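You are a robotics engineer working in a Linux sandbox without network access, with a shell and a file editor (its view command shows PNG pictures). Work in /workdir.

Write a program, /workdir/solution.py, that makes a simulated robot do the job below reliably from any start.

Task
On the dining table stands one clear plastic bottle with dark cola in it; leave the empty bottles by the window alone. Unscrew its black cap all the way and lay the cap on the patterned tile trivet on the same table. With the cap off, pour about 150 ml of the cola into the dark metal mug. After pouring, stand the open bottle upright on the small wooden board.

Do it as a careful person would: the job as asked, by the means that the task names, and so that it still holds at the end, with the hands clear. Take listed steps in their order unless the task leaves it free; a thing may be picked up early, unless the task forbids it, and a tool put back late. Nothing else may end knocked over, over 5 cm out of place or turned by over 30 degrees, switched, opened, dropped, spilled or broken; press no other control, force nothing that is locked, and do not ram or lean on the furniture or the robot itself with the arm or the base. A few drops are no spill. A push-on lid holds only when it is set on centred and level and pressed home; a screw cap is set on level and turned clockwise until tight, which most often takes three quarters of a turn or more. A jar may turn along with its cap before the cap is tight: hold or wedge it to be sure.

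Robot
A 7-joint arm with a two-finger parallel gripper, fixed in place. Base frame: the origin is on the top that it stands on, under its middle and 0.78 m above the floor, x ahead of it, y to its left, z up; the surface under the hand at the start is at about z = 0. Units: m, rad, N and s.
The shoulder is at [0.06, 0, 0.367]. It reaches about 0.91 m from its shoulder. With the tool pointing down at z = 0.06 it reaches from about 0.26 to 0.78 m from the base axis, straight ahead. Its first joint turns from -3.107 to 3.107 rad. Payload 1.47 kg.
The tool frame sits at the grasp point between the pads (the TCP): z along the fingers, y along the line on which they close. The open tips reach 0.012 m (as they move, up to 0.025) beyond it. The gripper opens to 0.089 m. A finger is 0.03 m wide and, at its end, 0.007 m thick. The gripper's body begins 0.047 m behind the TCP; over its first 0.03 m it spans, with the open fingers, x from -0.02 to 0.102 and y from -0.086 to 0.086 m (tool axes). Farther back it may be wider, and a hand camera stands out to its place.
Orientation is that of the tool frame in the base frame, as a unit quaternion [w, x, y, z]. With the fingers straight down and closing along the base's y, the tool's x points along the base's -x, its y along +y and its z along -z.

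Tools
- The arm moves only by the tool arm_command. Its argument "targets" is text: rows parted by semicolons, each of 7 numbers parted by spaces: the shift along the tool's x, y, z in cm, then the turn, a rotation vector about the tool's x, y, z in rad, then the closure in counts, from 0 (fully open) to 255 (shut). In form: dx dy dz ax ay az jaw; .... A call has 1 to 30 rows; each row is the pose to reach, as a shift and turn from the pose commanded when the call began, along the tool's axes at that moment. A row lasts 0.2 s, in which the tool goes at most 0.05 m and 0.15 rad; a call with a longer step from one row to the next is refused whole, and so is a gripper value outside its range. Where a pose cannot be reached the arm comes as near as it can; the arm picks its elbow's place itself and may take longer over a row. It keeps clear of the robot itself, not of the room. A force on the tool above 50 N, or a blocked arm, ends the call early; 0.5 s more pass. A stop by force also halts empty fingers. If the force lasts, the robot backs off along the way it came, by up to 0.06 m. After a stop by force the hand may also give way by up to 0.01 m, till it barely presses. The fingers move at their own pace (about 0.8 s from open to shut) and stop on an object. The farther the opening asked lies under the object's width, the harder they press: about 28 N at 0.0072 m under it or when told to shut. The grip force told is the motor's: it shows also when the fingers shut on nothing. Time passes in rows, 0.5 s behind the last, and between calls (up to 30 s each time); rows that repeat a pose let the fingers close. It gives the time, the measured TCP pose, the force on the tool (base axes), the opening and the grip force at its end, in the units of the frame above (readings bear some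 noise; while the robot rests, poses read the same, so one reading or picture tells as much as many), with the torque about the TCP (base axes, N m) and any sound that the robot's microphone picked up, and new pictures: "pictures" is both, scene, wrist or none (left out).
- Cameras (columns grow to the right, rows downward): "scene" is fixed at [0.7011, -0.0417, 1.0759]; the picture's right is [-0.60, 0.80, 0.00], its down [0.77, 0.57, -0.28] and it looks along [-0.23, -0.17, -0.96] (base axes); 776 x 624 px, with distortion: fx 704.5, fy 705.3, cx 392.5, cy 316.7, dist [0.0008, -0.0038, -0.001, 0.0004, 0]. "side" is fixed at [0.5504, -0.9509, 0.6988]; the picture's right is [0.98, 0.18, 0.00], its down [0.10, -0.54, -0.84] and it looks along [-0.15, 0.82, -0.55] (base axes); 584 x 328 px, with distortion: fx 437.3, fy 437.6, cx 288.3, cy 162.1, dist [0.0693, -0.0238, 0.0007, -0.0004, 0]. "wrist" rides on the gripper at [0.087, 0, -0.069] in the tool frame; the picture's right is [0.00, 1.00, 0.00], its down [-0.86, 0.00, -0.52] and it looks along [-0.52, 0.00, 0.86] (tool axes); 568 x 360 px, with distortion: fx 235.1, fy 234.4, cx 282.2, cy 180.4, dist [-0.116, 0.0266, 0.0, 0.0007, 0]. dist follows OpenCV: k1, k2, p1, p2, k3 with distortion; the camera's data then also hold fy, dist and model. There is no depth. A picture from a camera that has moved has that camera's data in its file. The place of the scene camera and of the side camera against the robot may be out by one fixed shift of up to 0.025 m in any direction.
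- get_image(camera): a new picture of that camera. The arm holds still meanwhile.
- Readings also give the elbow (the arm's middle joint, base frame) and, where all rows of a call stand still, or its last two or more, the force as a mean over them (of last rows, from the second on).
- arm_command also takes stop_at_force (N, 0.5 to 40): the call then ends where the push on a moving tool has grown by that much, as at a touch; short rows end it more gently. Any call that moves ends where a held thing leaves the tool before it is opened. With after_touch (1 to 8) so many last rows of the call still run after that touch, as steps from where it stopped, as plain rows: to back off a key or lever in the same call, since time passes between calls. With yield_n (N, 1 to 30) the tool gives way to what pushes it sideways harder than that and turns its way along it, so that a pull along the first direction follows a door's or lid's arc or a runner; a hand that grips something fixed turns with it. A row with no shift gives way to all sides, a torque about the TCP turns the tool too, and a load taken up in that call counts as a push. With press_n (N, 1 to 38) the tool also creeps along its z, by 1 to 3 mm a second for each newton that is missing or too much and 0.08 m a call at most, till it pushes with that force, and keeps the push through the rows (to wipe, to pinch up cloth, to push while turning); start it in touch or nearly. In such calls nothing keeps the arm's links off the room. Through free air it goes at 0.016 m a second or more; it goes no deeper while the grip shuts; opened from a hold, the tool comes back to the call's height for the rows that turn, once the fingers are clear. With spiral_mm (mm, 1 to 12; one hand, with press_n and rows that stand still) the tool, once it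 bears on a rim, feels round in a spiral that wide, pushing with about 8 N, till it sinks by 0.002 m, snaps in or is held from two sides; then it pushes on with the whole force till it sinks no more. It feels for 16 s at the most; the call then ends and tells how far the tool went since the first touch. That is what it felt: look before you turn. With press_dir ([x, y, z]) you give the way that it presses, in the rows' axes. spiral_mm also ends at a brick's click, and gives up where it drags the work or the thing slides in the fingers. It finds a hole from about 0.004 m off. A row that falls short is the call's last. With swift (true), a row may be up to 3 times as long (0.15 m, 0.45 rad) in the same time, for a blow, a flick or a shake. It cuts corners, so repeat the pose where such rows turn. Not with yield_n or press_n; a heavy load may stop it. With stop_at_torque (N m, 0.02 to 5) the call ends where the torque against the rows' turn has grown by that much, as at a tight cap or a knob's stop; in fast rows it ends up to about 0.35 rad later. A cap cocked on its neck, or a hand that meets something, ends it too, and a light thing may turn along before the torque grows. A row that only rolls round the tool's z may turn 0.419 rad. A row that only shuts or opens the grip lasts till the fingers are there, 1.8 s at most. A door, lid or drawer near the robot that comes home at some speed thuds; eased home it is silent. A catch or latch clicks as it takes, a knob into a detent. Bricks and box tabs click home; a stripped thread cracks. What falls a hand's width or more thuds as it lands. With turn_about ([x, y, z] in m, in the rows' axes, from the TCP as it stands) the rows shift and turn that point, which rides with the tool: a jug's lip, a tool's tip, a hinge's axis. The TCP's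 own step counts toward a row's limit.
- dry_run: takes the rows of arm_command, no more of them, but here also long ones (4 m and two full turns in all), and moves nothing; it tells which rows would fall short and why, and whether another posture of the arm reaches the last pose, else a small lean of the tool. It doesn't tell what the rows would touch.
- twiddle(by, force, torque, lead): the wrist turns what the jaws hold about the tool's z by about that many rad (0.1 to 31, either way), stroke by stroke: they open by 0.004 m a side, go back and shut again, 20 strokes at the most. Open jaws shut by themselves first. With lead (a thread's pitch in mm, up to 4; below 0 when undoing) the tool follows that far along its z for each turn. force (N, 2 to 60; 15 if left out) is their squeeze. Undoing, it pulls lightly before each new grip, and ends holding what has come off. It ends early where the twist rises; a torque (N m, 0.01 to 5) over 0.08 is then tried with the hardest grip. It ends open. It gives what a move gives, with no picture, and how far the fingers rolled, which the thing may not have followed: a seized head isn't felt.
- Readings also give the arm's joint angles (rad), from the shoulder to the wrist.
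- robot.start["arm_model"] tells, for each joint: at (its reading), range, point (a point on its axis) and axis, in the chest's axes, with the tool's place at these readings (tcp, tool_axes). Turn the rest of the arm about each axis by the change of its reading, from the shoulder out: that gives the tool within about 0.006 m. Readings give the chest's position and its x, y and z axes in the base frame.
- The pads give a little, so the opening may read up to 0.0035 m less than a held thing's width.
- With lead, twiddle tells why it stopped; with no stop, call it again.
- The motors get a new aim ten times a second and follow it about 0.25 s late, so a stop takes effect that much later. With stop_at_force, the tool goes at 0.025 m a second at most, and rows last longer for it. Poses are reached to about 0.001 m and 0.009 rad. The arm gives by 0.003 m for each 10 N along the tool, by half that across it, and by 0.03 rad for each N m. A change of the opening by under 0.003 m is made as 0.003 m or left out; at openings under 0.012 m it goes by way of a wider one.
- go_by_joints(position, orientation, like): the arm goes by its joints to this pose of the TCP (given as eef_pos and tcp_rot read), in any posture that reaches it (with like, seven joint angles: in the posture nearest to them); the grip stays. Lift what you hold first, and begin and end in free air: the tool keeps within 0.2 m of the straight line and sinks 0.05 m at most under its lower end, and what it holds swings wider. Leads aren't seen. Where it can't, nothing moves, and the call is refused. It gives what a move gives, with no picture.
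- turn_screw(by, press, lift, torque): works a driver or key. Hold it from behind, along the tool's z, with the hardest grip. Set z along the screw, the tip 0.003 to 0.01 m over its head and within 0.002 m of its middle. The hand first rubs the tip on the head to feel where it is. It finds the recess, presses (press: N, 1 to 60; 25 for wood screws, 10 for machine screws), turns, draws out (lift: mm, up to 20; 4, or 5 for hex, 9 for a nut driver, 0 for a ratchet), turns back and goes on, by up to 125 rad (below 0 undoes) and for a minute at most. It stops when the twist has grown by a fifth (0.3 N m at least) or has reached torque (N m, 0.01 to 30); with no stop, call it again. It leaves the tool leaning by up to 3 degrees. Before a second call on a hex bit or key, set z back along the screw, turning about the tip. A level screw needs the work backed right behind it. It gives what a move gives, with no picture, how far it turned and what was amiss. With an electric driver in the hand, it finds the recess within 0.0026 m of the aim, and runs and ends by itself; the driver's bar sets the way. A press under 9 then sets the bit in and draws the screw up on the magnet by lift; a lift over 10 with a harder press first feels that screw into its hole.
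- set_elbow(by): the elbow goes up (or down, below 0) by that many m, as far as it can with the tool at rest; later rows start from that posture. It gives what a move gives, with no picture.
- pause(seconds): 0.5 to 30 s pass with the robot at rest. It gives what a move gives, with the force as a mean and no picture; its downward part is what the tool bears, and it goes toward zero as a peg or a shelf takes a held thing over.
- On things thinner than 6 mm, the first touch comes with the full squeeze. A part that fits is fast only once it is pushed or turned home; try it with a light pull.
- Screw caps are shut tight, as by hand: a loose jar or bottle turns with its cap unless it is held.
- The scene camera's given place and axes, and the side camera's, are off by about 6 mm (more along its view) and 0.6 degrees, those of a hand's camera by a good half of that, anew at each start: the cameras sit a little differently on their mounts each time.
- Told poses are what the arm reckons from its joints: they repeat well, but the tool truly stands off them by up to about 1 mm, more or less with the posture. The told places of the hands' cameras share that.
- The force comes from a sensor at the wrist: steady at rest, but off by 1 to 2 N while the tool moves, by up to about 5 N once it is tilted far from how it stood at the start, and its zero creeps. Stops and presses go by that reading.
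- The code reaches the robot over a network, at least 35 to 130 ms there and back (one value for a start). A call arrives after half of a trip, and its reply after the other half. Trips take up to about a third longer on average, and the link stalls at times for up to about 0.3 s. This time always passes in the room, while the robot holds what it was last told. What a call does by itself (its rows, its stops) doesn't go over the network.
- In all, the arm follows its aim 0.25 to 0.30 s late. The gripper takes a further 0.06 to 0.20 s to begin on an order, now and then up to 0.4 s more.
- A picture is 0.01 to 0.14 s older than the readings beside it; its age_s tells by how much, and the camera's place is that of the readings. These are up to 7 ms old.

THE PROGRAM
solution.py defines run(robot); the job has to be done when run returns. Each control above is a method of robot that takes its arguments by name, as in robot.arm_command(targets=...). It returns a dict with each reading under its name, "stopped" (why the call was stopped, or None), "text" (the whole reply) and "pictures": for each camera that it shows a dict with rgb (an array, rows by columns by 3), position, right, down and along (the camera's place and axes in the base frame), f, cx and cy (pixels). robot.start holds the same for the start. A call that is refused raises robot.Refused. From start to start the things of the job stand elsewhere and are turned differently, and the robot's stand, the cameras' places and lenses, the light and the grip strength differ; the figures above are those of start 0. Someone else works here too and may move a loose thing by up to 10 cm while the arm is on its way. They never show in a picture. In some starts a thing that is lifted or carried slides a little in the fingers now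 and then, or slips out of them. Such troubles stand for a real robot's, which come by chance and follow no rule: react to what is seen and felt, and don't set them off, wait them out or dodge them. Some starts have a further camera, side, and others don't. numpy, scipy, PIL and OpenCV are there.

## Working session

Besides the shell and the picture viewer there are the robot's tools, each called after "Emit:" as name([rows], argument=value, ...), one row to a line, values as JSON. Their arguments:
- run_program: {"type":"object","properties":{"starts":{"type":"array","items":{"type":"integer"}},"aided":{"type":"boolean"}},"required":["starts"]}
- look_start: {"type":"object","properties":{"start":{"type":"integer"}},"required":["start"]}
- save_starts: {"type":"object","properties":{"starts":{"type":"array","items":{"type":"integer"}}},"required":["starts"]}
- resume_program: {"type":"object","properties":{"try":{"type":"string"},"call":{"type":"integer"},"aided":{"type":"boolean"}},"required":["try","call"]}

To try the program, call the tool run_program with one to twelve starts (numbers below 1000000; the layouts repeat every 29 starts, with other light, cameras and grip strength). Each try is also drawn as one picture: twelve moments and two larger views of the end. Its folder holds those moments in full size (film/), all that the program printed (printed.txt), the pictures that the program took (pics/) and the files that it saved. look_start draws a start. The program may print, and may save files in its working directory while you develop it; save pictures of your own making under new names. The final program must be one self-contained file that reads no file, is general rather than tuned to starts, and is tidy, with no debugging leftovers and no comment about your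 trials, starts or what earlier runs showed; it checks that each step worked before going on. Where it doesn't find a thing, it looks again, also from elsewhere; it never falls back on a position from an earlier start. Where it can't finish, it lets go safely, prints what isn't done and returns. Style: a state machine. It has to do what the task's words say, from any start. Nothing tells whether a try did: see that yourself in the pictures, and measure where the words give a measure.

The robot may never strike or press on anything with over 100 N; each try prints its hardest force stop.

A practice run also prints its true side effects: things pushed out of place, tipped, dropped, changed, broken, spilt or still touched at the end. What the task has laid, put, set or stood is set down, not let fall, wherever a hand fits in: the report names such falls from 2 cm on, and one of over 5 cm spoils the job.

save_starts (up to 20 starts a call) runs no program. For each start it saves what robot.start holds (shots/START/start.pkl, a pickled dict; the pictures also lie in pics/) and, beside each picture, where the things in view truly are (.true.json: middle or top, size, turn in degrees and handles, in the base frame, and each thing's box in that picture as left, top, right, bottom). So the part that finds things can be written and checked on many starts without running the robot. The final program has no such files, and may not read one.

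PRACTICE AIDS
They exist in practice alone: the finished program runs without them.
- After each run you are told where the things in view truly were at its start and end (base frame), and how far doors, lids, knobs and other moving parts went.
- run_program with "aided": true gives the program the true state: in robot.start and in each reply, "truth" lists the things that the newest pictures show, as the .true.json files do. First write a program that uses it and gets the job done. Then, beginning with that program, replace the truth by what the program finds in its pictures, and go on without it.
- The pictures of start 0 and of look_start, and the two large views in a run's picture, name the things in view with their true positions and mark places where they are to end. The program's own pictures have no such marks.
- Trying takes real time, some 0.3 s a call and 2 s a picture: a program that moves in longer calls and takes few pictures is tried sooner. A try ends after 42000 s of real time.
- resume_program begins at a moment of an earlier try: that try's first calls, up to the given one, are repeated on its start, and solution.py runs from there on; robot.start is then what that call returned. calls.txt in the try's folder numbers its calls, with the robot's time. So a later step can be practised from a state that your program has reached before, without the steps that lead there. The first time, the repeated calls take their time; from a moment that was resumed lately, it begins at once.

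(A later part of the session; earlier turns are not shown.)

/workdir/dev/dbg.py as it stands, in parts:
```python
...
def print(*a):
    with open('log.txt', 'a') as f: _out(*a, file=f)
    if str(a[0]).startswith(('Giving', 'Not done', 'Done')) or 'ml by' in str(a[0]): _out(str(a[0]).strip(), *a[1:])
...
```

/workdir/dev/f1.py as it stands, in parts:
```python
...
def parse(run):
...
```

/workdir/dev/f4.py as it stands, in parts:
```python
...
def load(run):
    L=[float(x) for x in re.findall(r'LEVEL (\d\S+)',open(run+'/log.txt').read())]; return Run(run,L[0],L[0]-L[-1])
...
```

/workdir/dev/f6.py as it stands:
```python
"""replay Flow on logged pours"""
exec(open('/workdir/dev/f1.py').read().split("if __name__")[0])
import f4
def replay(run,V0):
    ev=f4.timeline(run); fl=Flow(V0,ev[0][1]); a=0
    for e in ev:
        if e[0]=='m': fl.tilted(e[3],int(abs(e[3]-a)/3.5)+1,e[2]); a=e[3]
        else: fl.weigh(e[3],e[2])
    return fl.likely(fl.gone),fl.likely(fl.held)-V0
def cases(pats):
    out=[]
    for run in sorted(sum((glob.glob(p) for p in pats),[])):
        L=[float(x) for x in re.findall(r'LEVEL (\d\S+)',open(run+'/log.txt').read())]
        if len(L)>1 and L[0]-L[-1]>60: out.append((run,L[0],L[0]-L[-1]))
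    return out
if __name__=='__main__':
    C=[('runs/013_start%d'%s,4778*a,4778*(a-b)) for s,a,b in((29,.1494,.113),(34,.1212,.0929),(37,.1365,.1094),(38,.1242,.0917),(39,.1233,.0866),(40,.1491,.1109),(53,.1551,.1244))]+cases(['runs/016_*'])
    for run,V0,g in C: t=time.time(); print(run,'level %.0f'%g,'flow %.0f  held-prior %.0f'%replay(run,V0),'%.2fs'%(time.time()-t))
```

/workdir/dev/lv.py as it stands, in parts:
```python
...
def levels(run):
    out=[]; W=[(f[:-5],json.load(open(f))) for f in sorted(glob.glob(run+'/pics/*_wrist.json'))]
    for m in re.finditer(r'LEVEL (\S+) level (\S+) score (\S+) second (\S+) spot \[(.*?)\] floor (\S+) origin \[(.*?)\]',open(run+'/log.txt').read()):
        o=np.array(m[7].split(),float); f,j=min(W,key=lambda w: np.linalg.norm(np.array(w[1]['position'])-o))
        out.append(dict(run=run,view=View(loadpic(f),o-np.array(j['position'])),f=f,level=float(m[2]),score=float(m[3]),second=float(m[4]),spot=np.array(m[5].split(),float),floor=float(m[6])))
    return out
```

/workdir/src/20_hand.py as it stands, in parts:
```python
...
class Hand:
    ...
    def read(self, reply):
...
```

View /workdir/view/m.png

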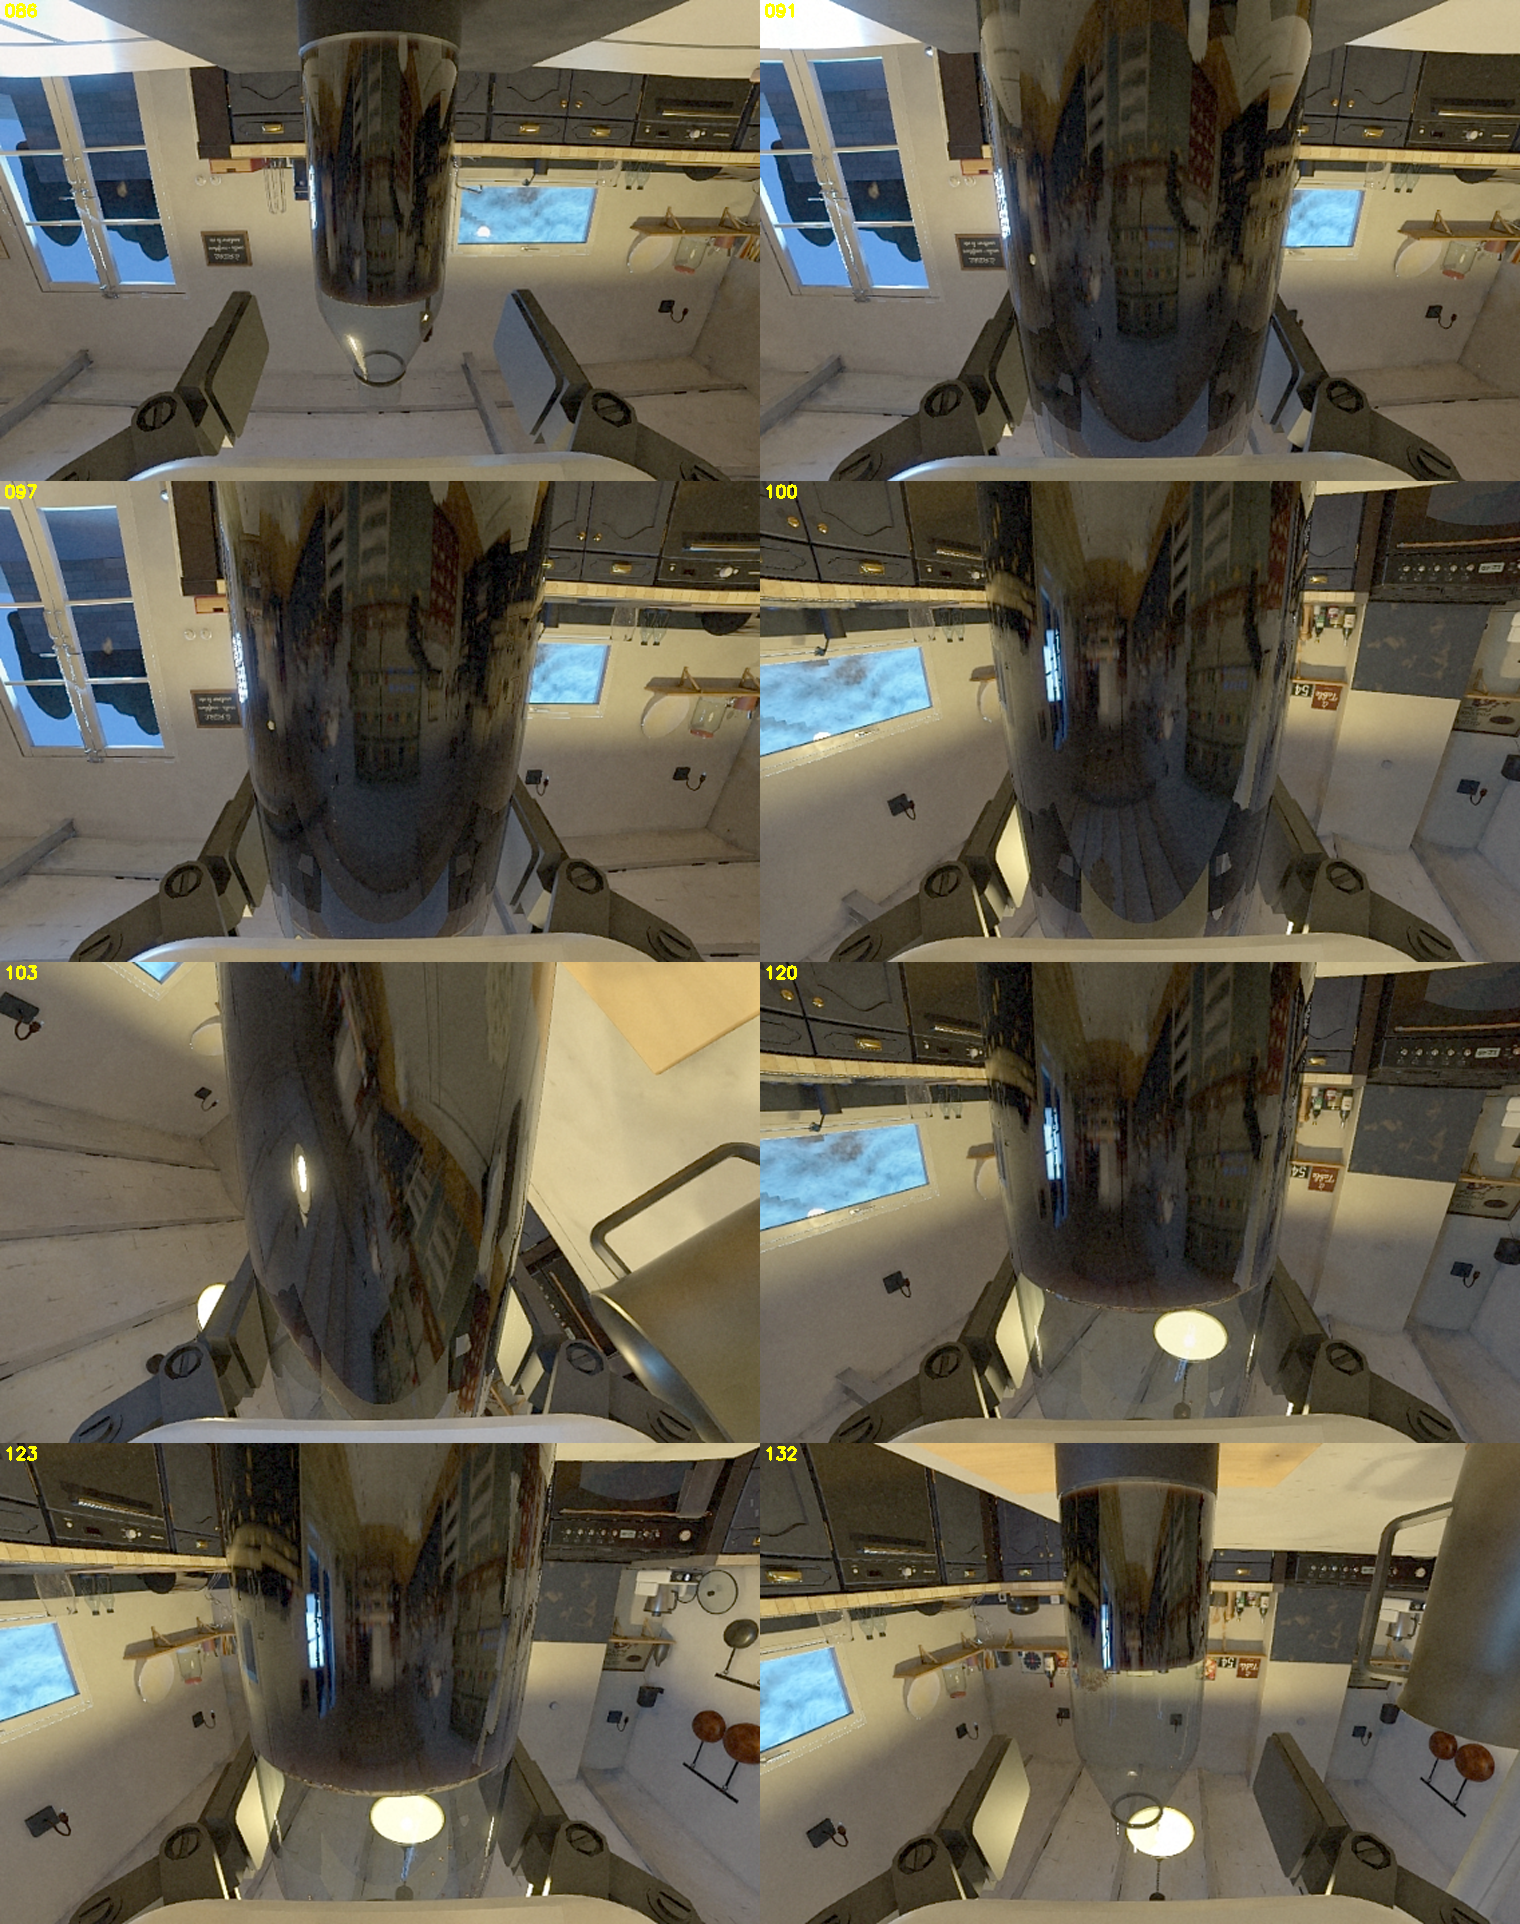

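```bash
cd /workdir && cat > dev/f13.py <<'EOF'
exec(open('/workdir/dev/f1.py').read().split("if __name"+"__")[0])
L=json.load(open('dev/levels.json'))
for run in sorted(glob.glob('runs/01[6-9]_*')+glob.glob('runs/02[01]_*')):
    txt=open(run+'/log.txt').read(); R=parse(run)
    I=[i for i,r in enumerate(R) if r['who'].startswith('tilt<_tl<dose') or r['who'].startswith('tilt<_tl<g<dose')]
    if not I: continue
    m=re.search(r'Poured (\d+) ml by weight, (\d+) ml by level',txt); pr=re.search(r'PRIOR (\d+)',txt)
    T=re.findall(r'tilt (\S+) -> (\S+) from (\S+) held (\d+) gone (\S+)',txt)
    i=I[0]; t=[x for x in T if 54<float(x[2])<56.5 and float(x[0])>60][0]; rows=int(abs(float(t[0])-float(t[2]))/3.5)+1
    W=[r for r in R[i:] if r['who'].startswith('weigh<dose')][:3]
    print(run[5:].ljust(13),'prior',pr[1],'tilt',t[1],'rows',rows,'extra %.2f'%(R[i]['t']-R[i-1]['t']-0.2*rows),'dq',(R[i]['q']-R[i-1]['q']).round(2),'drop %3.0f'%(100*(W[0]['F'][2]-R[i-1]['F'][2])),'then',[round(100*(b['F'][2]-a['F'][2])/(b['t']-a['t'])) for a,b in zip(W,W[1:])],'moves',len(I),'err',int(m[2])-int(m[1]) if m else None)
EOF
python3 dev/f13.py; sed -n 1,200p dev/f12.py
```

```text
exec(open('/workdir/dev/f6.py').read().split('if __name'+'__==')[0].replace('split("if __name__")','split("if __name"+"__")'))
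LV=json.load(open('dev/levels.json'))
src=open('src/55_flow.py').read()
for sd in (30,20,12,6):
    exec(src.replace('(offsets / 30)','(offsets / %d)'%sd))
    R=np.array([(a,a-b,*replay(r,a)) for r,(a,b) in LV.items()]); e=R[:,2]-R[:,1]
    print(sd,'err %.1f +- %.1f'%(e.mean(),e.std()),e.round(0),'held',R[:,3].round(0))
    for bias in (-40,40):
        e=np.array([replay(r,a+bias)[0]-(a-b) for r,(a,b) in LV.items()]); print('    bias',bias,'err %.1f +- %.1f'%(e.mean(),e.std()))Traceback (most recent call last):
  File "/workdir/dev/f13.py", line 9, in <module>
    i=I[0]; t=[x for x in T if 54<float(x[2])<56.5 and float(x[0])>60][0]; rows=int(abs(float(t[0])-float(t[2]))/3.5)+1
              ~~~~~~~~~~~~~~~~~~~~~~~~~~~~~~~~~~~~~~~~~~~~~~~~~~~~~~~~^^^
IndexError: list index out of range
```

```bash
cd /workdir; ls; wc -l src/*.py; cat dev/build.sh; ls runs | tail -30
```

```text
dev
pics
runs
shots
solution.py
src
src_v1
src_v2
src_v3
start0
view
   64 src/00_head.py
  120 src/10_kin.py
  121 src/20_hand.py
   60 src/30_view.py
  179 src/40_things.py
  113 src/50_plan.py
   65 src/55_flow.py
  424 src/60_job.py
 1146 total
#!/bin/bash
cd /workdir; cat src/*.py > solution.py; for f in "$@"; do cat dev/$f.py >> solution.py; done; python3 -c "import ast;ast.parse(open('solution.py').read())"
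017_start116
017_start117
018_start13
018_start14
018_start15
018_start16
018_start21
019_start13
019_start15
019_start21
019_start25
020_start17
020_start20
020_start27
021_start118
021_start119
021_start120
021_start121
021_start122
021_start123
021_start124
021_start125
021_start126
021_start127
021_start128
021_start129
022_start127
023_start127
024_start127
025_start127
```

```bash
cd /workdir; cat src/00_head.py src/10_kin.py src/20_hand.py
```

```text
"""Unscrews a cola bottle, lays the cap on a trivet, pours 150 ml into a mug, stands the bottle on a board."""
import time
from collections import Counter, namedtuple

import cv2
import numpy as np
from scipy.spatial.transform import Rotation

# The things (m). Heights are above the table; the bottle stands on a thin mat.
BOTTLE_RADIUS, BOTTLE_HEIGHT, MAT_TOP = 0.04, 0.248, 0.005
CAP_RADIUS, CAP_HEIGHT, CAP_TOP = 0.019, 0.024, 0.257
MUG_RADIUS, MUG_TOP, HANDLE_REACH, HANDLE_TOP = 0.04, 0.151, 0.068, 0.13
BOARD_HALF, BOARD_TOP = (0.1, 0.075), 0.012
TRIVET_RADIUS, TRIVET_TOP = 0.1, 0.016
RING_RADIUS, RING_HEIGHT, BAND_TOP = 0.017, 0.2225, 0.0275      # marks on the bottle, above its foot
COLA_RADIUS, EMPTY_WEIGHT = 0.039, 1.65
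INSIDE = ([0.002, 0.15, RING_HEIGHT], [COLA_RADIUS, COLA_RADIUS, 0.0136])    # the bottle's inner radius by height
SHIFT_REACH = 0.14          # a thing that was moved is sought this far round its last place

# The arm.
OPEN, AJAR, SHUT = 0, 100, 255
TWIST = 0.4                 # turn of the downward tool from straight out; keeps the last joint off its end
STRETCHED, LEANED_BACK = 0.4, 0.9   # elbow and shoulder angles to stay away from
TOUCH = 5                   # N
LIGHT_PUSH, FIRM_PUSH, HARDEST_PUSH = 3, 25, 33     # N on the cap while it is turned
LOOSE_TWIST = 0.2           # N m; a cap that turns with less is loose
OVER_BOTTLE, SAFE_HEIGHT = 0.305, 0.42
ARM_RADII = [0.1, 0.1, 0.09, 0.1, 0.1, 0.09, 0.07, 0.065, 0.065]
FOREARM = 6                 # the first of these spheres that can come near the table
HAND_SPHERES = np.array([   # x, y, z in the tool frame, radius
    [0, 0, -0.25, 0.055], [0, 0, -0.2, 0.048], [0, 0, -0.155, 0.048], [0, 0, -0.11, 0.048],
    [0, 0.045, -0.065, 0.042], [0, -0.045, -0.065, 0.042], [0, 0.055, -0.015, 0.028],
    [0, -0.055, -0.015, 0.028], [0.087, 0, -0.075, 0.025], [0.05, 0, -0.09, 0.02],
    [-0.04, 0, -0.09, 0.03]])
HELD_BODY = np.array([[0, 0, 0, 0.042], [0.047, 0, 0.012, 0.042], [0.093, 0, 0.022, 0.045]])
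HELD_NECK = np.array([[-0.045, 0, -0.006, 0.04], [-0.095, 0, -0.016, 0.025]])
NOTHING = np.zeros((0, 4))

# Holding the bottle and pouring.
GRASP_DIP, GRASP_HEIGHT, CARRY_HEIGHT = np.radians(12), 0.135, 0.34
STAND_OFF, LAST_LOOK = 0.18, 0.09   # distances from which the hand looks at the bottle
GRASP_SHORT = 0.004         # the TCP stays short of the bottle's axis, to keep the palm off it
LIP_HEIGHT = ([0, 20, 40, 55, 70, 80, 90], [0.453, 0.42, 0.35, 0.28, 0.212, 0.193, 0.183])   # by tilt in degrees
DRY_TILT, FULL_TILT, TILT_STEP = 55, 100, 3.5
DOSE, ENOUGH = 150, 130     # ml
ML_PER_NEWTON = 100
WEIR = 345000               # ml a second, over the square of the cola's head above the lip
LAST_HEAD = 0.004           # the head at which the pour is to end
NOISE_AT_REST, NOISE_OF_MOVE = 2.5, 25   # ml between two weighings
ROW_TIME, STOP_LAG = 0.2, 0.45          # s
MOVE_AGE, WEIGHING_AGE = 0.25, 0.73     # s by which a move's end and the weighed flow precede the reply

# Pictures.
FAINT_EDGE = 0.012          # slope of the log brightness, per pixel, that counts as half an edge
YAW_STEP = np.radians(10)
CIRCLE = np.radians(np.arange(0, 360, 15))
SURVEY_HEIGHT = 0.54
SURVEYS = [(-0.25, 0.33), (-0.45, 0.45), (-0.8, 0.3), (0.3, 0.4)]   # bearing and radius of the hand's rounds


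class Stuck(Exception):
    """The job cannot go on."""


# ------------------------------------------------------------------ geometry

UP = np.array([0.0, 0.0, 1.0])


def turn(vector):
    """Rotation matrix of a rotation vector."""
    return Rotation.from_rotvec(vector).as_matrix()


def turn_vector(matrix):
    return Rotation.from_matrix(matrix).as_rotvec()


def heading(angle):
    return np.array([np.cos(angle), np.sin(angle), 0.0])


def at_height(point, z):
    return np.array([point[0], point[1], z])


def apart(points, other):
    """Distance on the table."""
    return np.hypot(points[..., 0] - other[0], points[..., 1] - other[1])


def tool_down(angle):
    """Fingers straight down, the hand camera looking out along `angle`."""
    return turn(UP * angle) @ np.diag([-1.0, 1.0, -1.0])


def tool_sideways(angle):
    """Fingers along `angle` and a little downward, the hand camera underneath."""
    return tool_down(angle) @ turn([0.0, GRASP_DIP - np.pi / 2, 0.0])


def points_down(axes):
    return axes[2, 2] < -0.9


def between(start, end, step, step_turn):
    """Evenly spaced poses from behind `start` up to `end`."""
    (p0, r0), (p1, r1) = start, end
    swing = turn_vector(r0.T @ r1)
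    n = int(np.ceil(max(np.linalg.norm(p1 - p0) / step, np.linalg.norm(swing) / step_turn, 1)))
    return [(p0 + (p1 - p0) * k / n, r0 @ turn(swing * k / n)) for k in range(1, n + 1)]


class ArmModel:
    """Kinematics of the arm, for many postures at once."""

    def __init__(self, start):
        model, chest = start["arm_model"], np.array(start["chest position"])
        self.zero = np.array(model["at"])
        self.low, self.high = np.array(model["range"]).T
        self.points = np.array(model["point"]) + chest
        self.axes = np.array(model["axis"])
        self.axes /= np.linalg.norm(self.axes, axis=1, keepdims=True)
        self.tcp = np.array(model["tcp"]) + chest
        self.tool = np.array(model["tool_axes"]).T
        self.shoulder = self.points[0]
        self.skew = [np.cross(np.eye(3), axis) for axis in self.axes]

    def bearing(self, point):
        return np.arctan2(point[1] - self.shoulder[1], point[0] - self.shoulder[0])

    def radius(self, point):
        return np.hypot(point[0] - self.shoulder[0], point[1] - self.shoulder[1])

    def forward(self, q):
        """Tool places, tool axes, joint points and joint axes of the postures q (n x 7)."""
        rot, shift = np.tile(np.eye(3), (len(q), 1, 1)), np.zeros((len(q), 3))
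        points, axes = [], []
        for i, skew in enumerate(self.skew):
            points.append(rot @ self.points[i] + shift)
            axes.append(rot @ self.axes[i])
            angle = (q[:, i] - self.zero[i])[:, None, None]
            rot = rot @ (np.eye(3) + np.sin(angle) * skew + (1 - np.cos(angle)) * (skew @ skew))
            shift = points[-1] - rot @ self.points[i]
        return rot @ self.tcp + shift, rot @ self.tool, np.stack(points, 1), np.stack(axes, 1)

    def solve(self, q, places, turns, rounds):
        """The postures reached from q by least joint motion, and what they miss by."""
        for _ in range(rounds):
            tcp, tool, points, axes = self.forward(q)
            miss = np.hstack([places - tcp, 0.3 * turn_vector(turns @ tool.transpose(0, 2, 1))])
            jac = np.concatenate([np.cross(axes, tcp[:, None] - points), 0.3 * axes], 2)
            gram = jac.transpose(0, 2, 1) @ jac + 1e-4 * np.eye(6)
            step = (jac @ np.linalg.solve(gram, miss[..., None]))[..., 0]
            step /= np.maximum(1, np.abs(step).max(1, keepdims=True) / 0.3)
            q = np.clip(q + step, self.low, self.high)
        return q, np.linalg.norm(miss, axis=1)

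    def room(self, q):
        """How far (rad) each posture is from a joint's end, a stretched elbow or leaning far back."""
        return np.column_stack([q - self.low, self.high - q, q[:, 3] - STRETCHED, q[:, 1] + LEANED_BACK]).min(1)

    def downward(self, place, twist):
        """The posture with the tool at `place`, pointing down, turned by `twist` from straight out."""
        bearing = self.bearing(place)
        seed = [bearing, 0.4, 0.0, 1.5, 0.0, 1.2, np.pi - twist]
        return self.solve(np.array([seed]), place[None], tool_down(bearing + twist)[None], 30)[0][0]

    def sideways(self, place, axes, side):
        """The posture for a level tool that points to the left (side 1) or right (-1) of straight out."""
        seed = [self.bearing(place) - 0.1 * side, 0.1, 0.0, 2.0, 2.0 * side, 1.1, 0.7 * side]
        return self.solve(np.array([seed]), place[None], axes[None], 30)[0][0]

    def spheres(self, q, held):
        """Spheres that cover the arm, the hand and what it holds: their middles (n x k x 3) and radii."""
        tcp, tool, points, axes = self.forward(q)
        shoulder, elbow, wrist = points[:, 0], points[:, 3] - 0.06 * axes[:, 3], points[:, 4]
        links = [shoulder + share * (elbow - shoulder) for share in (0.0, 0.33, 0.66, 1.0)]
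        links += [elbow + share * (wrist - elbow) for share in (0.2, 0.4, 0.6, 0.8, 1.0)]
        riding = np.vstack([HAND_SPHERES, held])
        hand = tcp[:, None] + riding[:, :3] @ tool.transpose(0, 2, 1)
        return np.hstack([np.stack(links, 1), hand]), np.concatenate([ARM_RADII, riding[:, 3]])


# ------------------------------------------------------------------ the robot


class Hand:
    """The robot's controls, in absolute poses, with its latest readings."""

    def __init__(self, robot):
        self.robot = robot
        self.model = ArmModel(robot.start)
        self.jaw = OPEN
        self.zero = np.zeros(4)
        self.read(robot.start)

    def read(self, reply):
        w, x, y, z = reply["tcp_rot"]
        self.place = np.array(reply["eef_pos"])
        self.axes = Rotation.from_quat([x, y, z, w]).as_matrix()
        self.joints = np.array(reply["joint angles"])
        *force, self.twist = np.append(reply.get("mean force", reply["ft_force"]), reply["moment"][2]) - self.zero
        self.force = np.array(force)
        self.opening, self.squeeze = reply["grip_width"], reply["grasp_force"]
        self.time = reply["time"]
        self.stopped = reply["stopped"]

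    def follow(self, poses, **options):
        """Goes through the poses, one row each. Tells whether it got to the end."""
        for first in range(0, len(poses), 30):
            rows = []
            for place, axes in poses[first:first + 30]:
                shift = 100 * self.axes.T @ (place - self.place)
                numbers = np.concatenate([shift, turn_vector(self.axes.T @ axes)])
                rows.append(" ".join(f"{n:.4f}" for n in numbers) + f" {self.jaw}")
            self.read(self.robot.arm_command(targets="; ".join(rows), pictures="none", **options))
            if self.stopped:
                return False
        return True

    def move(self, place=None, axes=None, step=0.03, rest=0, **options):
        """A straight move, `step` m a row at most, then `rest` rows still."""
        goal = (self.place if place is None else place, self.axes if axes is None else axes)
        return self.follow(between((self.place, self.axes), goal, step, 4 * step) + [goal] * rest, **options)

    def rise(self, height, step=0.03):
        return self.place[2] > height or self.move(at_height(self.place, height), step=step)

    def roll(self, angle, step=0.4, **options):
        """Turns the tool about its fingers, `step` rad a row at most; below 0 is the way that undoes a cap."""
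        angles = np.linspace(0, angle, int(np.ceil(abs(angle) / step)) + 1)[1:]
        return self.follow([(self.place, self.axes @ turn(UP * each)) for each in angles], **options)

    def grip(self, jaw):
        self.jaw = jaw
        self.move()

    def holds(self, width):
        return self.is_laden() and abs(self.opening - width) < 0.006

    def is_laden(self):
        return self.jaw == SHUT and self.opening > 0.012 and self.squeeze > 8

    def tilt(self):
        """How far a bottle in the fingers leans, in degrees."""
        return np.degrees(np.arccos(np.clip(self.axes[2] @ tool_sideways(0)[2], -1, 1)))

    def upright(self):
        """The tool's present turn, with the fingers exactly down."""
        return tool_down(np.arctan2(-self.axes[1, 0], -self.axes[0, 0]))

    def swing(self, place, axes, like):
        """Goes to a pose by the joints, in the posture nearest to `like`."""
        x, y, z, w = Rotation.from_matrix(axes).as_quat().tolist()
        self.read(self.robot.go_by_joints(position=place.tolist(), orientation=[w, x, y, z], like=like.tolist()))
        if self.stopped:
            raise Stuck(f"the arm was stopped on its way ({self.stopped})")

    def hover(self, place, twist=TWIST):
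        self.swing(place, tool_down(self.model.bearing(place) + twist), self.model.downward(place, twist))

    def weigh(self, seconds=1.0):
        """The downward force on the tool at rest."""
        self.read(self.robot.pause(seconds=seconds))
        return -self.force[2]

    def tare(self):
        self.weigh()
        self.zero = self.zero + np.append(self.force, self.twist)
        self.force, self.twist = np.zeros(3), 0.0

    def touch_down(self, place, axes):
        """Sinks till it has met something twice at one height, gently near the pose where that is due."""
        if self.place[2] > place[2] + 0.01:
            self.move(place + 0.008 * UP, axes, step=0.005, stop_at_force=TOUCH)
        before = np.inf
        while not self.move(place - 0.02 * UP, axes, step=0.002, stop_at_force=TOUCH):
            if before - self.place[2] < 0.002:
                return True
            before = self.place[2]
        return False


class Eyes:
    """The two cameras that are used. `mount` corrects the hand camera's place, in the tool's axes."""

    def __init__(self, hand):
        self.hand = hand
        self.mount = np.zeros(3)

    def picture(self, camera):
        return self.hand.robot.get_image(camera=camera)["pictures"][camera]

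    def wrist(self):
        return View(self.picture("wrist"), self.hand.axes @ self.mount)

    def scene(self):
        view = View(self.picture("scene"))
        held = np.vstack([HELD_BODY, HELD_NECK]) if self.hand.jaw == SHUT else NOTHING
        middles, radii = self.hand.model.spheres(self.hand.joints[None], held)
        view.hide(middles[0], radii)
        return view
```

```bash
cd /workdir; cat src/55_flow.py; cat src/60_job.py | head -330
```

```text
# ------------------------------------------------------------------ the flow


def cola_under(heads, tilt):
    """The ml in the bottle, tilted by `tilt` degrees, when the cola stands `heads` m above the lip."""
    heights, thickness = np.linspace(INSIDE[0][0], BOTTLE_HEIGHT, 100, retstep=True)
    radii, angle = np.interp(heights, *INSIDE), np.radians(max(tilt, 1))
    surface = radii[-1] + ((heights - BOTTLE_HEIGHT) * np.cos(angle) - np.c_[heads]) / np.sin(angle)
    chord = np.clip(surface / radii, -1, 1)
    return 1e6 * thickness * (np.arccos(chord) - chord * np.sqrt(1 - chord ** 2)) @ radii ** 2


class Flow:
    """Reckons what runs out of the bottle, for many guesses of what it held, and fits that to weighings.

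    The force sensor's error changes with every move, so differences between weighings at rest count
    most. The law of a weir, here the bottle's lip, bridges the time in which the arm moves.
    """

    def __init__(self, cola, now):
        offsets = np.arange(-300, 300, 1.0)
        self.held = cola + offsets
        self.gone = np.zeros_like(offsets)
        self.misfit = 4 * np.log1p((offsets / 18) ** 2)
        self.time, self.tilt = now, 0.0
        self.errors, self.noise = None, NOISE_AT_REST

    def rates(self, tilt):
        heads = np.linspace(0, 0.04, 21)
        return WEIR * np.interp(self.held - self.gone, cola_under(heads, tilt), heads) ** 2

    def advance(self, now, tilt):
        """Goes on to the time `now`, while the tilt changes evenly to `tilt`."""
        steps = int(abs(now - self.time) / 0.05) + 1
        for share in (np.arange(steps) + 0.5) / steps:
            self.gone += self.rates(self.tilt + share * (tilt - self.tilt)) * max(now - self.time, 0) / steps
        self.time, self.tilt = max(now, self.time), tilt

    def tilted(self, tilt, rows, now):
        """Takes in a move of so many rows, whose reply came at `now`."""
        self.advance(now - MOVE_AGE - rows * ROW_TIME, self.tilt)
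        self.advance(now - MOVE_AGE, tilt)
        self.noise = NOISE_OF_MOVE

    def weigh(self, weight, now):
        self.advance(now - WEIGHING_AGE, self.tilt)
        errors = ML_PER_NEWTON * weight + self.gone
        if self.errors is not None:
            self.misfit += 4 * np.log1p(((errors - self.errors) / self.noise) ** 2 / 4)
        self.errors, self.noise = errors, NOISE_AT_REST

    def likely(self, values):
        return np.average(values, weights=np.exp((self.misfit.min() - self.misfit) / 2))

    def tilt_for(self, wanted):
        """The tilt at which the flow has become gentle when `wanted` ml are gone."""
        tilts = np.arange(FULL_TILT, DRY_TILT, -1.0)
        return np.interp(self.likely(self.held) - wanted, [cola_under([LAST_HEAD], each)[0] for each in tilts], tilts)

    def seconds_left(self, wanted):
        """How long after the last weighing's reply the bottle has to be told to tilt back."""
        rate = 0.85 * self.likely(self.rates(self.tilt))
        return (wanted - self.likely(self.gone)) / max(rate, 0.5) - WEIGHING_AGE - STOP_LAG


# ------------------------------------------------------------------ the job


class Job:
    """The state machine. Each state is a method that returns the next state, or None at the end."""

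    def __init__(self, robot):
        self.hand = Hand(robot)
        self.model = self.hand.model
        self.eyes = Eyes(self.hand)
        scene = View(robot.start["pictures"]["scene"])
        self.middle = scene.origin - scene.axes[2] * scene.origin[2] / scene.axes[2, 2]
        self.spots = {}         # name -> (x, y, yaw)
        self.scene_error = {}   # name -> how far beside its place the scene camera shows the thing
        self.missed = []        # (thing, place) that the scene camera has not shown there
        self.blind = Counter()  # approach -> how often the bottle could not be made out from there
        self.resting = None     # a pose in which the held thing can be set down
        self.push = FIRM_PUSH
        self.filled = None      # ml in the bottle before pouring, by its level
        self.cola = None        # ml in it now
        self.poured = 0.0
        self.cap_off = self.cap_laid = self.bottle_stood = False

    def run(self):
        state, visits = self.survey, Counter()
        try:
            while state:
                name = state.__name__
                visits[name] += 1
                if visits[name] > 10:
                    raise Stuck(f"the step {name} keeps failing")
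                print(f"{self.hand.time:6.1f} s  {name}")
                state = state()
        except (Stuck, self.hand.robot.Refused) as trouble:
            print("Giving up:", trouble)
            self.let_go()
        print("Not done: " + ", ".join(self.to_do()) if self.to_do() else f"Done, with {self.poured:.0f} ml poured.")

    def to_do(self):
        steps = {"unscrew the cap": self.cap_off, "lay the cap on the trivet": self.cap_laid,
                 f"pour {DOSE} ml into the mug ({self.poured:.0f} ml are in it)": self.poured > ENOUGH,
                 "stand the bottle on the board": self.bottle_stood}
        return [step for step, done in steps.items() if not done]

    # ---- looking

    def seek(self, thing, views):
        """Finds a thing round its last place, or anywhere if that is not known."""
        near, reach = (self.spots[thing.name], SHIFT_REACH) if thing.name in self.spots else (self.middle, 0.6)
        spot = find(thing, views, near, reach, self.look_alike(thing))
        if spot is None:
            return False
        if thing is not OPEN_BOTTLE or apart(spot, near) > 0.015:   # else the fingers knew its place better
            self.spots[thing.name] = spot
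        return True

    def look_alike(self, thing):
        """The place of the thing that `thing` could be mistaken for."""
        return self.spots.get({"bottle": "mug", "mug": "bottle"}.get(thing.name))

    def match_cameras(self, thing, pairs):
        """Learns the scene camera's error at a thing from pictures of both cameras."""
        spot, errors = self.spots[thing.name], []
        for wrist, scene in pairs:
            true, shown = find(thing, [wrist], spot, 0.03), find(thing, [scene], spot, 0.07)
            if true is not None and shown is not None:
                errors.append((shown - true) * [1, 1, 0])
        if errors:
            self.scene_error[thing.name] = np.mean(errors, 0)

    def have_moved(self, *things):
        """Whether the scene camera misses one of the things at its place. No place is doubted twice."""
        view = self.eyes.scene()
        for thing in (each for each in things if each.name in self.scene_error):
            spot = self.spots[thing.name]
            doubted = any(apart(spot, place) < 0.015 for _, place in self.missed)
            if not doubted and is_gone(thing, view, spot + self.scene_error[thing.name]):
                self.missed.append((thing, spot))
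                return True
        return False

    def obstacles(self):
        mug = self.spots["mug"]
        return ROBOT_BASE + [Obstacle(mug, MUG_RADIUS, MUG_TOP), Obstacle(mug, HANDLE_REACH, HANDLE_TOP)]

    def choose(self, ways, later=(), more_obstacles=()):
        """The best of the ways from the present posture, or None."""
        postures = np.tile(self.hand.joints, (len(ways), 1))
        best = best_way(self.model, postures, ways, later, self.obstacles() + list(more_obstacles))
        return None if best is None else ways[best]

    def look_for(self, things):
        """Looks the table over, from ever other places, till it has found the things. Gives those that it has not."""
        for aside, radius in SURVEYS:
            pairs = []
            for bearing in self.model.bearing(self.middle) + aside + np.array([0.5, 0.0, -0.5]):
                self.hand.hover(at_height(self.model.shoulder, SURVEY_HEIGHT) + radius * heading(bearing))
                pairs.append((self.eyes.wrist(), self.eyes.scene()))
            for thing in things:
                if not self.seek(thing, [wrist for wrist, _ in pairs]):
                    self.spots.pop(thing.name, None)
                elif thing in (MUG, BOARD):
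                    self.match_cameras(thing, pairs)
            things = [thing for thing in things if thing.name not in self.spots]
            if not things:
                break
        return things

    def survey(self):
        """Sees how things stand, with empty fingers, and takes up the first step that is not done."""
        self.hand.rise(0.33)
        bottle = OPEN_BOTTLE if self.cap_off else CAPPED_BOTTLE
        lost = self.look_for([bottle, MUG, BOARD, TRIVET] + [CAP] * self.cap_off)
        if lost:
            self.cap_laid &= CAP not in lost
            self.bottle_stood &= bottle not in lost
            raise Stuck("cannot find the " + ", ".join(thing.name for thing in lost))
        if not self.cap_off:
            return self.grip_cap
        self.cap_laid = apart(self.spots["cap"], self.spots["trivet"]) < TRIVET_RADIUS - CAP_RADIUS
        self.bottle_stood = on_board(self.spots["bottle"], self.spots["board"])
        if not self.cap_laid:
            return self.fetch_cap
        return self.grip_bottle if self.to_do() else None

    def sight(self, thing):
        """Sights a thing from two opposite sides, which cancels the camera's error, and stays over it."""
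        hand, spot = self.hand, self.spots[thing.name]
        hand.hover(at_height(spot, OVER_BOTTLE), TWIST + np.pi)
        first = find(thing, [self.eyes.wrist()], spot, 0.04)
        for _ in range(2):
            hand.roll(np.pi / 2)
        second = find(thing, [self.eyes.wrist()], spot, 0.04)
        if first is None or second is None or apart(first, second) > 0.025:
            return False
        self.eyes.mount += hand.axes.T @ at_height(first - second, 0) / 2
        self.spots[thing.name] = (first + second) / 2
        hand.move(at_height(self.spots[thing.name], OVER_BOTTLE), hand.upright())
        hand.tare()
        return True

    # ---- the cap

    def grip_cap(self):
        """Comes down on the bottle and shuts the fingers on the top half of its cap."""
        hand = self.hand
        if not self.sight(CAPPED_BOTTLE):
            return self.survey
        if not hand.move(at_height(self.spots["bottle"], CAP_TOP), step=0.005, stop_at_force=2 * TOUCH):
            return self.back_off
        hand.grip(SHUT)
        self.resting = (hand.place, hand.axes)
        return self.loosen_cap if self.grips_cap() else self.back_off

    def grips_cap(self):
        """Whether the fingers hold the cap on the bottle and have not slid down toward its shoulder."""
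        return self.hand.holds(2 * CAP_RADIUS) and self.hand.place[2] > CAP_TOP - 0.005

    def press_centred(self, push):
        """Pushes the bottle down, giving way sideways till it stands flat on its whole foot."""
        hand = self.hand
        for _ in range(10):
            aim = (hand.place + self.spots["bottle"]) / 2 + 0.0002 * hand.force
            hand.move(at_height(aim, hand.place[2]), hand.upright(), rest=2, press_n=push)
            if apart(hand.force, (0, 0)) < 1.5 and abs(hand.force[2] - push) < 3:
                break

    def loosen_cap(self):
        """Breaks the cap loose while a push holds the bottle fast on its mat; a jerk would make it spin."""
        self.press_centred(self.push)
        self.hand.roll(-0.7, step=0.018)
        loose = abs(self.hand.twist) < LOOSE_TWIST
        self.press_centred(LIGHT_PUSH)
        if not loose:
            self.push = min(self.push + 4, HARDEST_PUSH)
        return self.unscrew_cap if loose and self.grips_cap() else self.back_off

    def wind_back(self):
        """Takes a new grip on the cap if the wrist is near the end of its turn."""
        hand = self.hand
        if hand.joints[6] < -1.0:
            hand.grip(AJAR)
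            for stroke in [(2.6 - hand.joints[6]) / 2] * 2:
                hand.roll(stroke)
            hand.grip(SHUT)

    def unscrew_cap(self):
        """Turns the cap well past the end of its thread, then tries whether it lifts off without the bottle."""
        hand = self.hand
        for _ in range(4):
            self.wind_back()
            if not self.grips_cap():
                return self.back_off
            hand.move(at_height(self.spots["bottle"], hand.place[2] + 0.0003), hand.upright())
            hand.roll(-1.8, press_n=LIGHT_PUSH)
        seated = hand.place
        hand.move(seated + 0.01 * UP, step=0.005)
        if hand.weigh() > EMPTY_WEIGHT or not self.grips_cap():
            hand.move(seated, step=0.003)
            return self.back_off
        beside = seated - 0.2 * heading(self.model.bearing(seated))
        self.cap_off, self.resting = True, (at_height(beside, MAT_TOP + CAP_HEIGHT), hand.axes)
        return self.lay_cap

    def lay_cap(self):
        hand, aimed = self.hand, self.spots["trivet"]
        self.spots.pop("cap", None)
        hand.rise(OVER_BOTTLE, step=0.01)
        if not hand.holds(2 * CAP_RADIUS):
            return self.put_back
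        way = self.choose(reach_down_ways(self.model, aimed, TRIVET_TOP + CAP_HEIGHT, 0.03))
        if way is None:
            raise Stuck("cannot reach the trivet")
        low, axes = way.poses[1]
        for height in (OVER_BOTTLE, 0.15):
            hand.move(at_height(low, height), axes)
            if not hand.holds(2 * CAP_RADIUS) or not self.seek(TRIVET, [self.eyes.wrist()]):
                return self.put_back
            if apart(self.spots["trivet"], aimed) > 0.02:
                return self.lay_cap
        hand.move(low + 0.04 * UP)
        if hand.holds(2 * CAP_RADIUS) and hand.touch_down(low, axes):
            self.spots["cap"] = at_height(low, 0)
        return self.back_off

    def fetch_cap(self):
        """Picks the cap up from where it has fallen; if the bottle is in the way, that is dealt with first."""
        hand = self.hand
        if not self.sight(CAP):
            return self.survey
        way = self.choose(reach_down_ways(self.model, self.spots["cap"], CAP_HEIGHT, 0),
                          more_obstacles=[Obstacle(self.spots["bottle"], BOTTLE_RADIUS, CAP_TOP)])
        if way is None:
            if self.bottle_stood:
                raise Stuck("cannot reach the cap")
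            hand.rise(SAFE_HEIGHT)
            return self.grip_bottle
        low, axes = way.poses[1]
        hand.jaw = AJAR
        hand.move(*way.poses[0])
        hand.move(low + 0.06 * UP)
        hand.touch_down(low, axes)
        hand.move(hand.place + 0.005 * UP)
        hand.grip(SHUT)
        self.resting = (hand.place, hand.axes)
        return self.lay_cap if hand.holds(2 * CAP_RADIUS) else self.back_off

    # ---- the bottle

    def grip_bottle(self):
        """Comes at the bottle from the side that suits pouring and setting down, and lifts it."""
        hand, model, spot = self.hand, self.model, self.spots["bottle"]
        floor = BOARD_TOP if self.bottle_stood else MAT_TOP
        ways = [way._replace(cost=way.cost + self.blind[way.choice]) for way in grasp_ways(model, spot, floor)]
        postures = np.array([model.sideways(*way.poses[0], np.sign(way.choice)) for way in ways])
        later = [stand_ways(model, self.spots["board"])]
        if self.poured <= ENOUGH:
            later.insert(0, pour_ways(model, self.spots["mug"]))
        cap = Obstacle(self.spots["cap"], CAP_RADIUS, TRIVET_TOP + CAP_HEIGHT)
        best = best_way(model, postures, ways, later, self.obstacles() + [cap])
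        if best is None:
            raise Stuck("cannot reach the bottle from the side")
        high, far, near, (hold, axes), _ = ways[best].poses
        hand.swing(*high, postures[best])
        if self.have_moved(MUG):
            return self.survey
        aside = np.zeros(3)
        for place, _ in (far, near):
            hand.move(place + aside, axes)
            view = self.eyes.wrist()
            foot = foot_seen(view, at_height(spot, floor))
            if foot is None or apart(foot, spot) > 0.024:
                self.blind[ways[best].choice] += 1
                return self.back_off
            aside = axes[:, 1] * (axes[:, 1] @ (foot - hold))
        self.cola = cola_seen(view, foot)
        if not hand.move(hold + aside, axes, step=0.005, stop_at_force=2 * TOUCH):
            return self.back_off
        hand.tare()
        hand.grip(SHUT)
        if not hand.holds(2 * BOTTLE_RADIUS):
            return self.back_off
        self.resting, self.bottle_stood = (hold + aside, axes), False
        self.spots["bottle"] = spot + aside
        if not self.poured:
            self.filled = self.cola
        return self.lift_bottle

    def lift_bottle(self):
        """Lifts a little to feel that the grip bears the bottle, then all the way, and weighs the cola."""
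        hand = self.hand
        for height, step in ((hand.place[2] + 0.015, 0.005), (CARRY_HEIGHT, 0.015)):
            hand.rise(height, step)
            weight = hand.weigh()
            if weight < 2 * EMPTY_WEIGHT or not hand.holds(2 * BOTTLE_RADIUS):
                return self.put_back
        weighed = ML_PER_NEWTON * (weight - EMPTY_WEIGHT)
        self.cola = np.clip(self.cola or weighed, weighed - 80, weighed + 80)
        return self.carry_bottle

    def carry_bottle(self):
        if not self.hand.holds(2 * BOTTLE_RADIUS):
            return self.put_back
        if self.have_moved(MUG, BOARD):
            return self.look_again
        return self.stand_bottle if self.poured > ENOUGH else self.pour

    def look_again(self):
        """Takes the bottle back over its old place, out of the scene camera's way, and seeks what was missed."""
        (place, axes), (thing, spot) = self.resting, self.missed[-1]
        if not self.hand.move(at_height(place, CARRY_HEIGHT), axes, step=0.02):
            return self.put_back
        error = self.scene_error[thing.name]
        shown = find(thing._replace(sure=SURE_FROM_ONE_VIEW), [self.eyes.scene()], spot + error, SHIFT_REACH)
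        if shown is None:
            return self.put_back
        self.spots[thing.name] = shown - error
        return self.carry_bottle

    def tilt(self, way, flow, angle):
        """Tilts the bottle over the mug to an angle in degrees."""
        hand = self.hand
        rows = int(abs(angle - hand.tilt()) / TILT_STEP) + 1
        hand.follow([pour_pose(*way.choice, each) for each in np.linspace(hand.tilt(), angle, rows + 1)[1:]])
        flow.tilted(hand.tilt(), rows, hand.time)

    def pour(self):
        hand = self.hand
```

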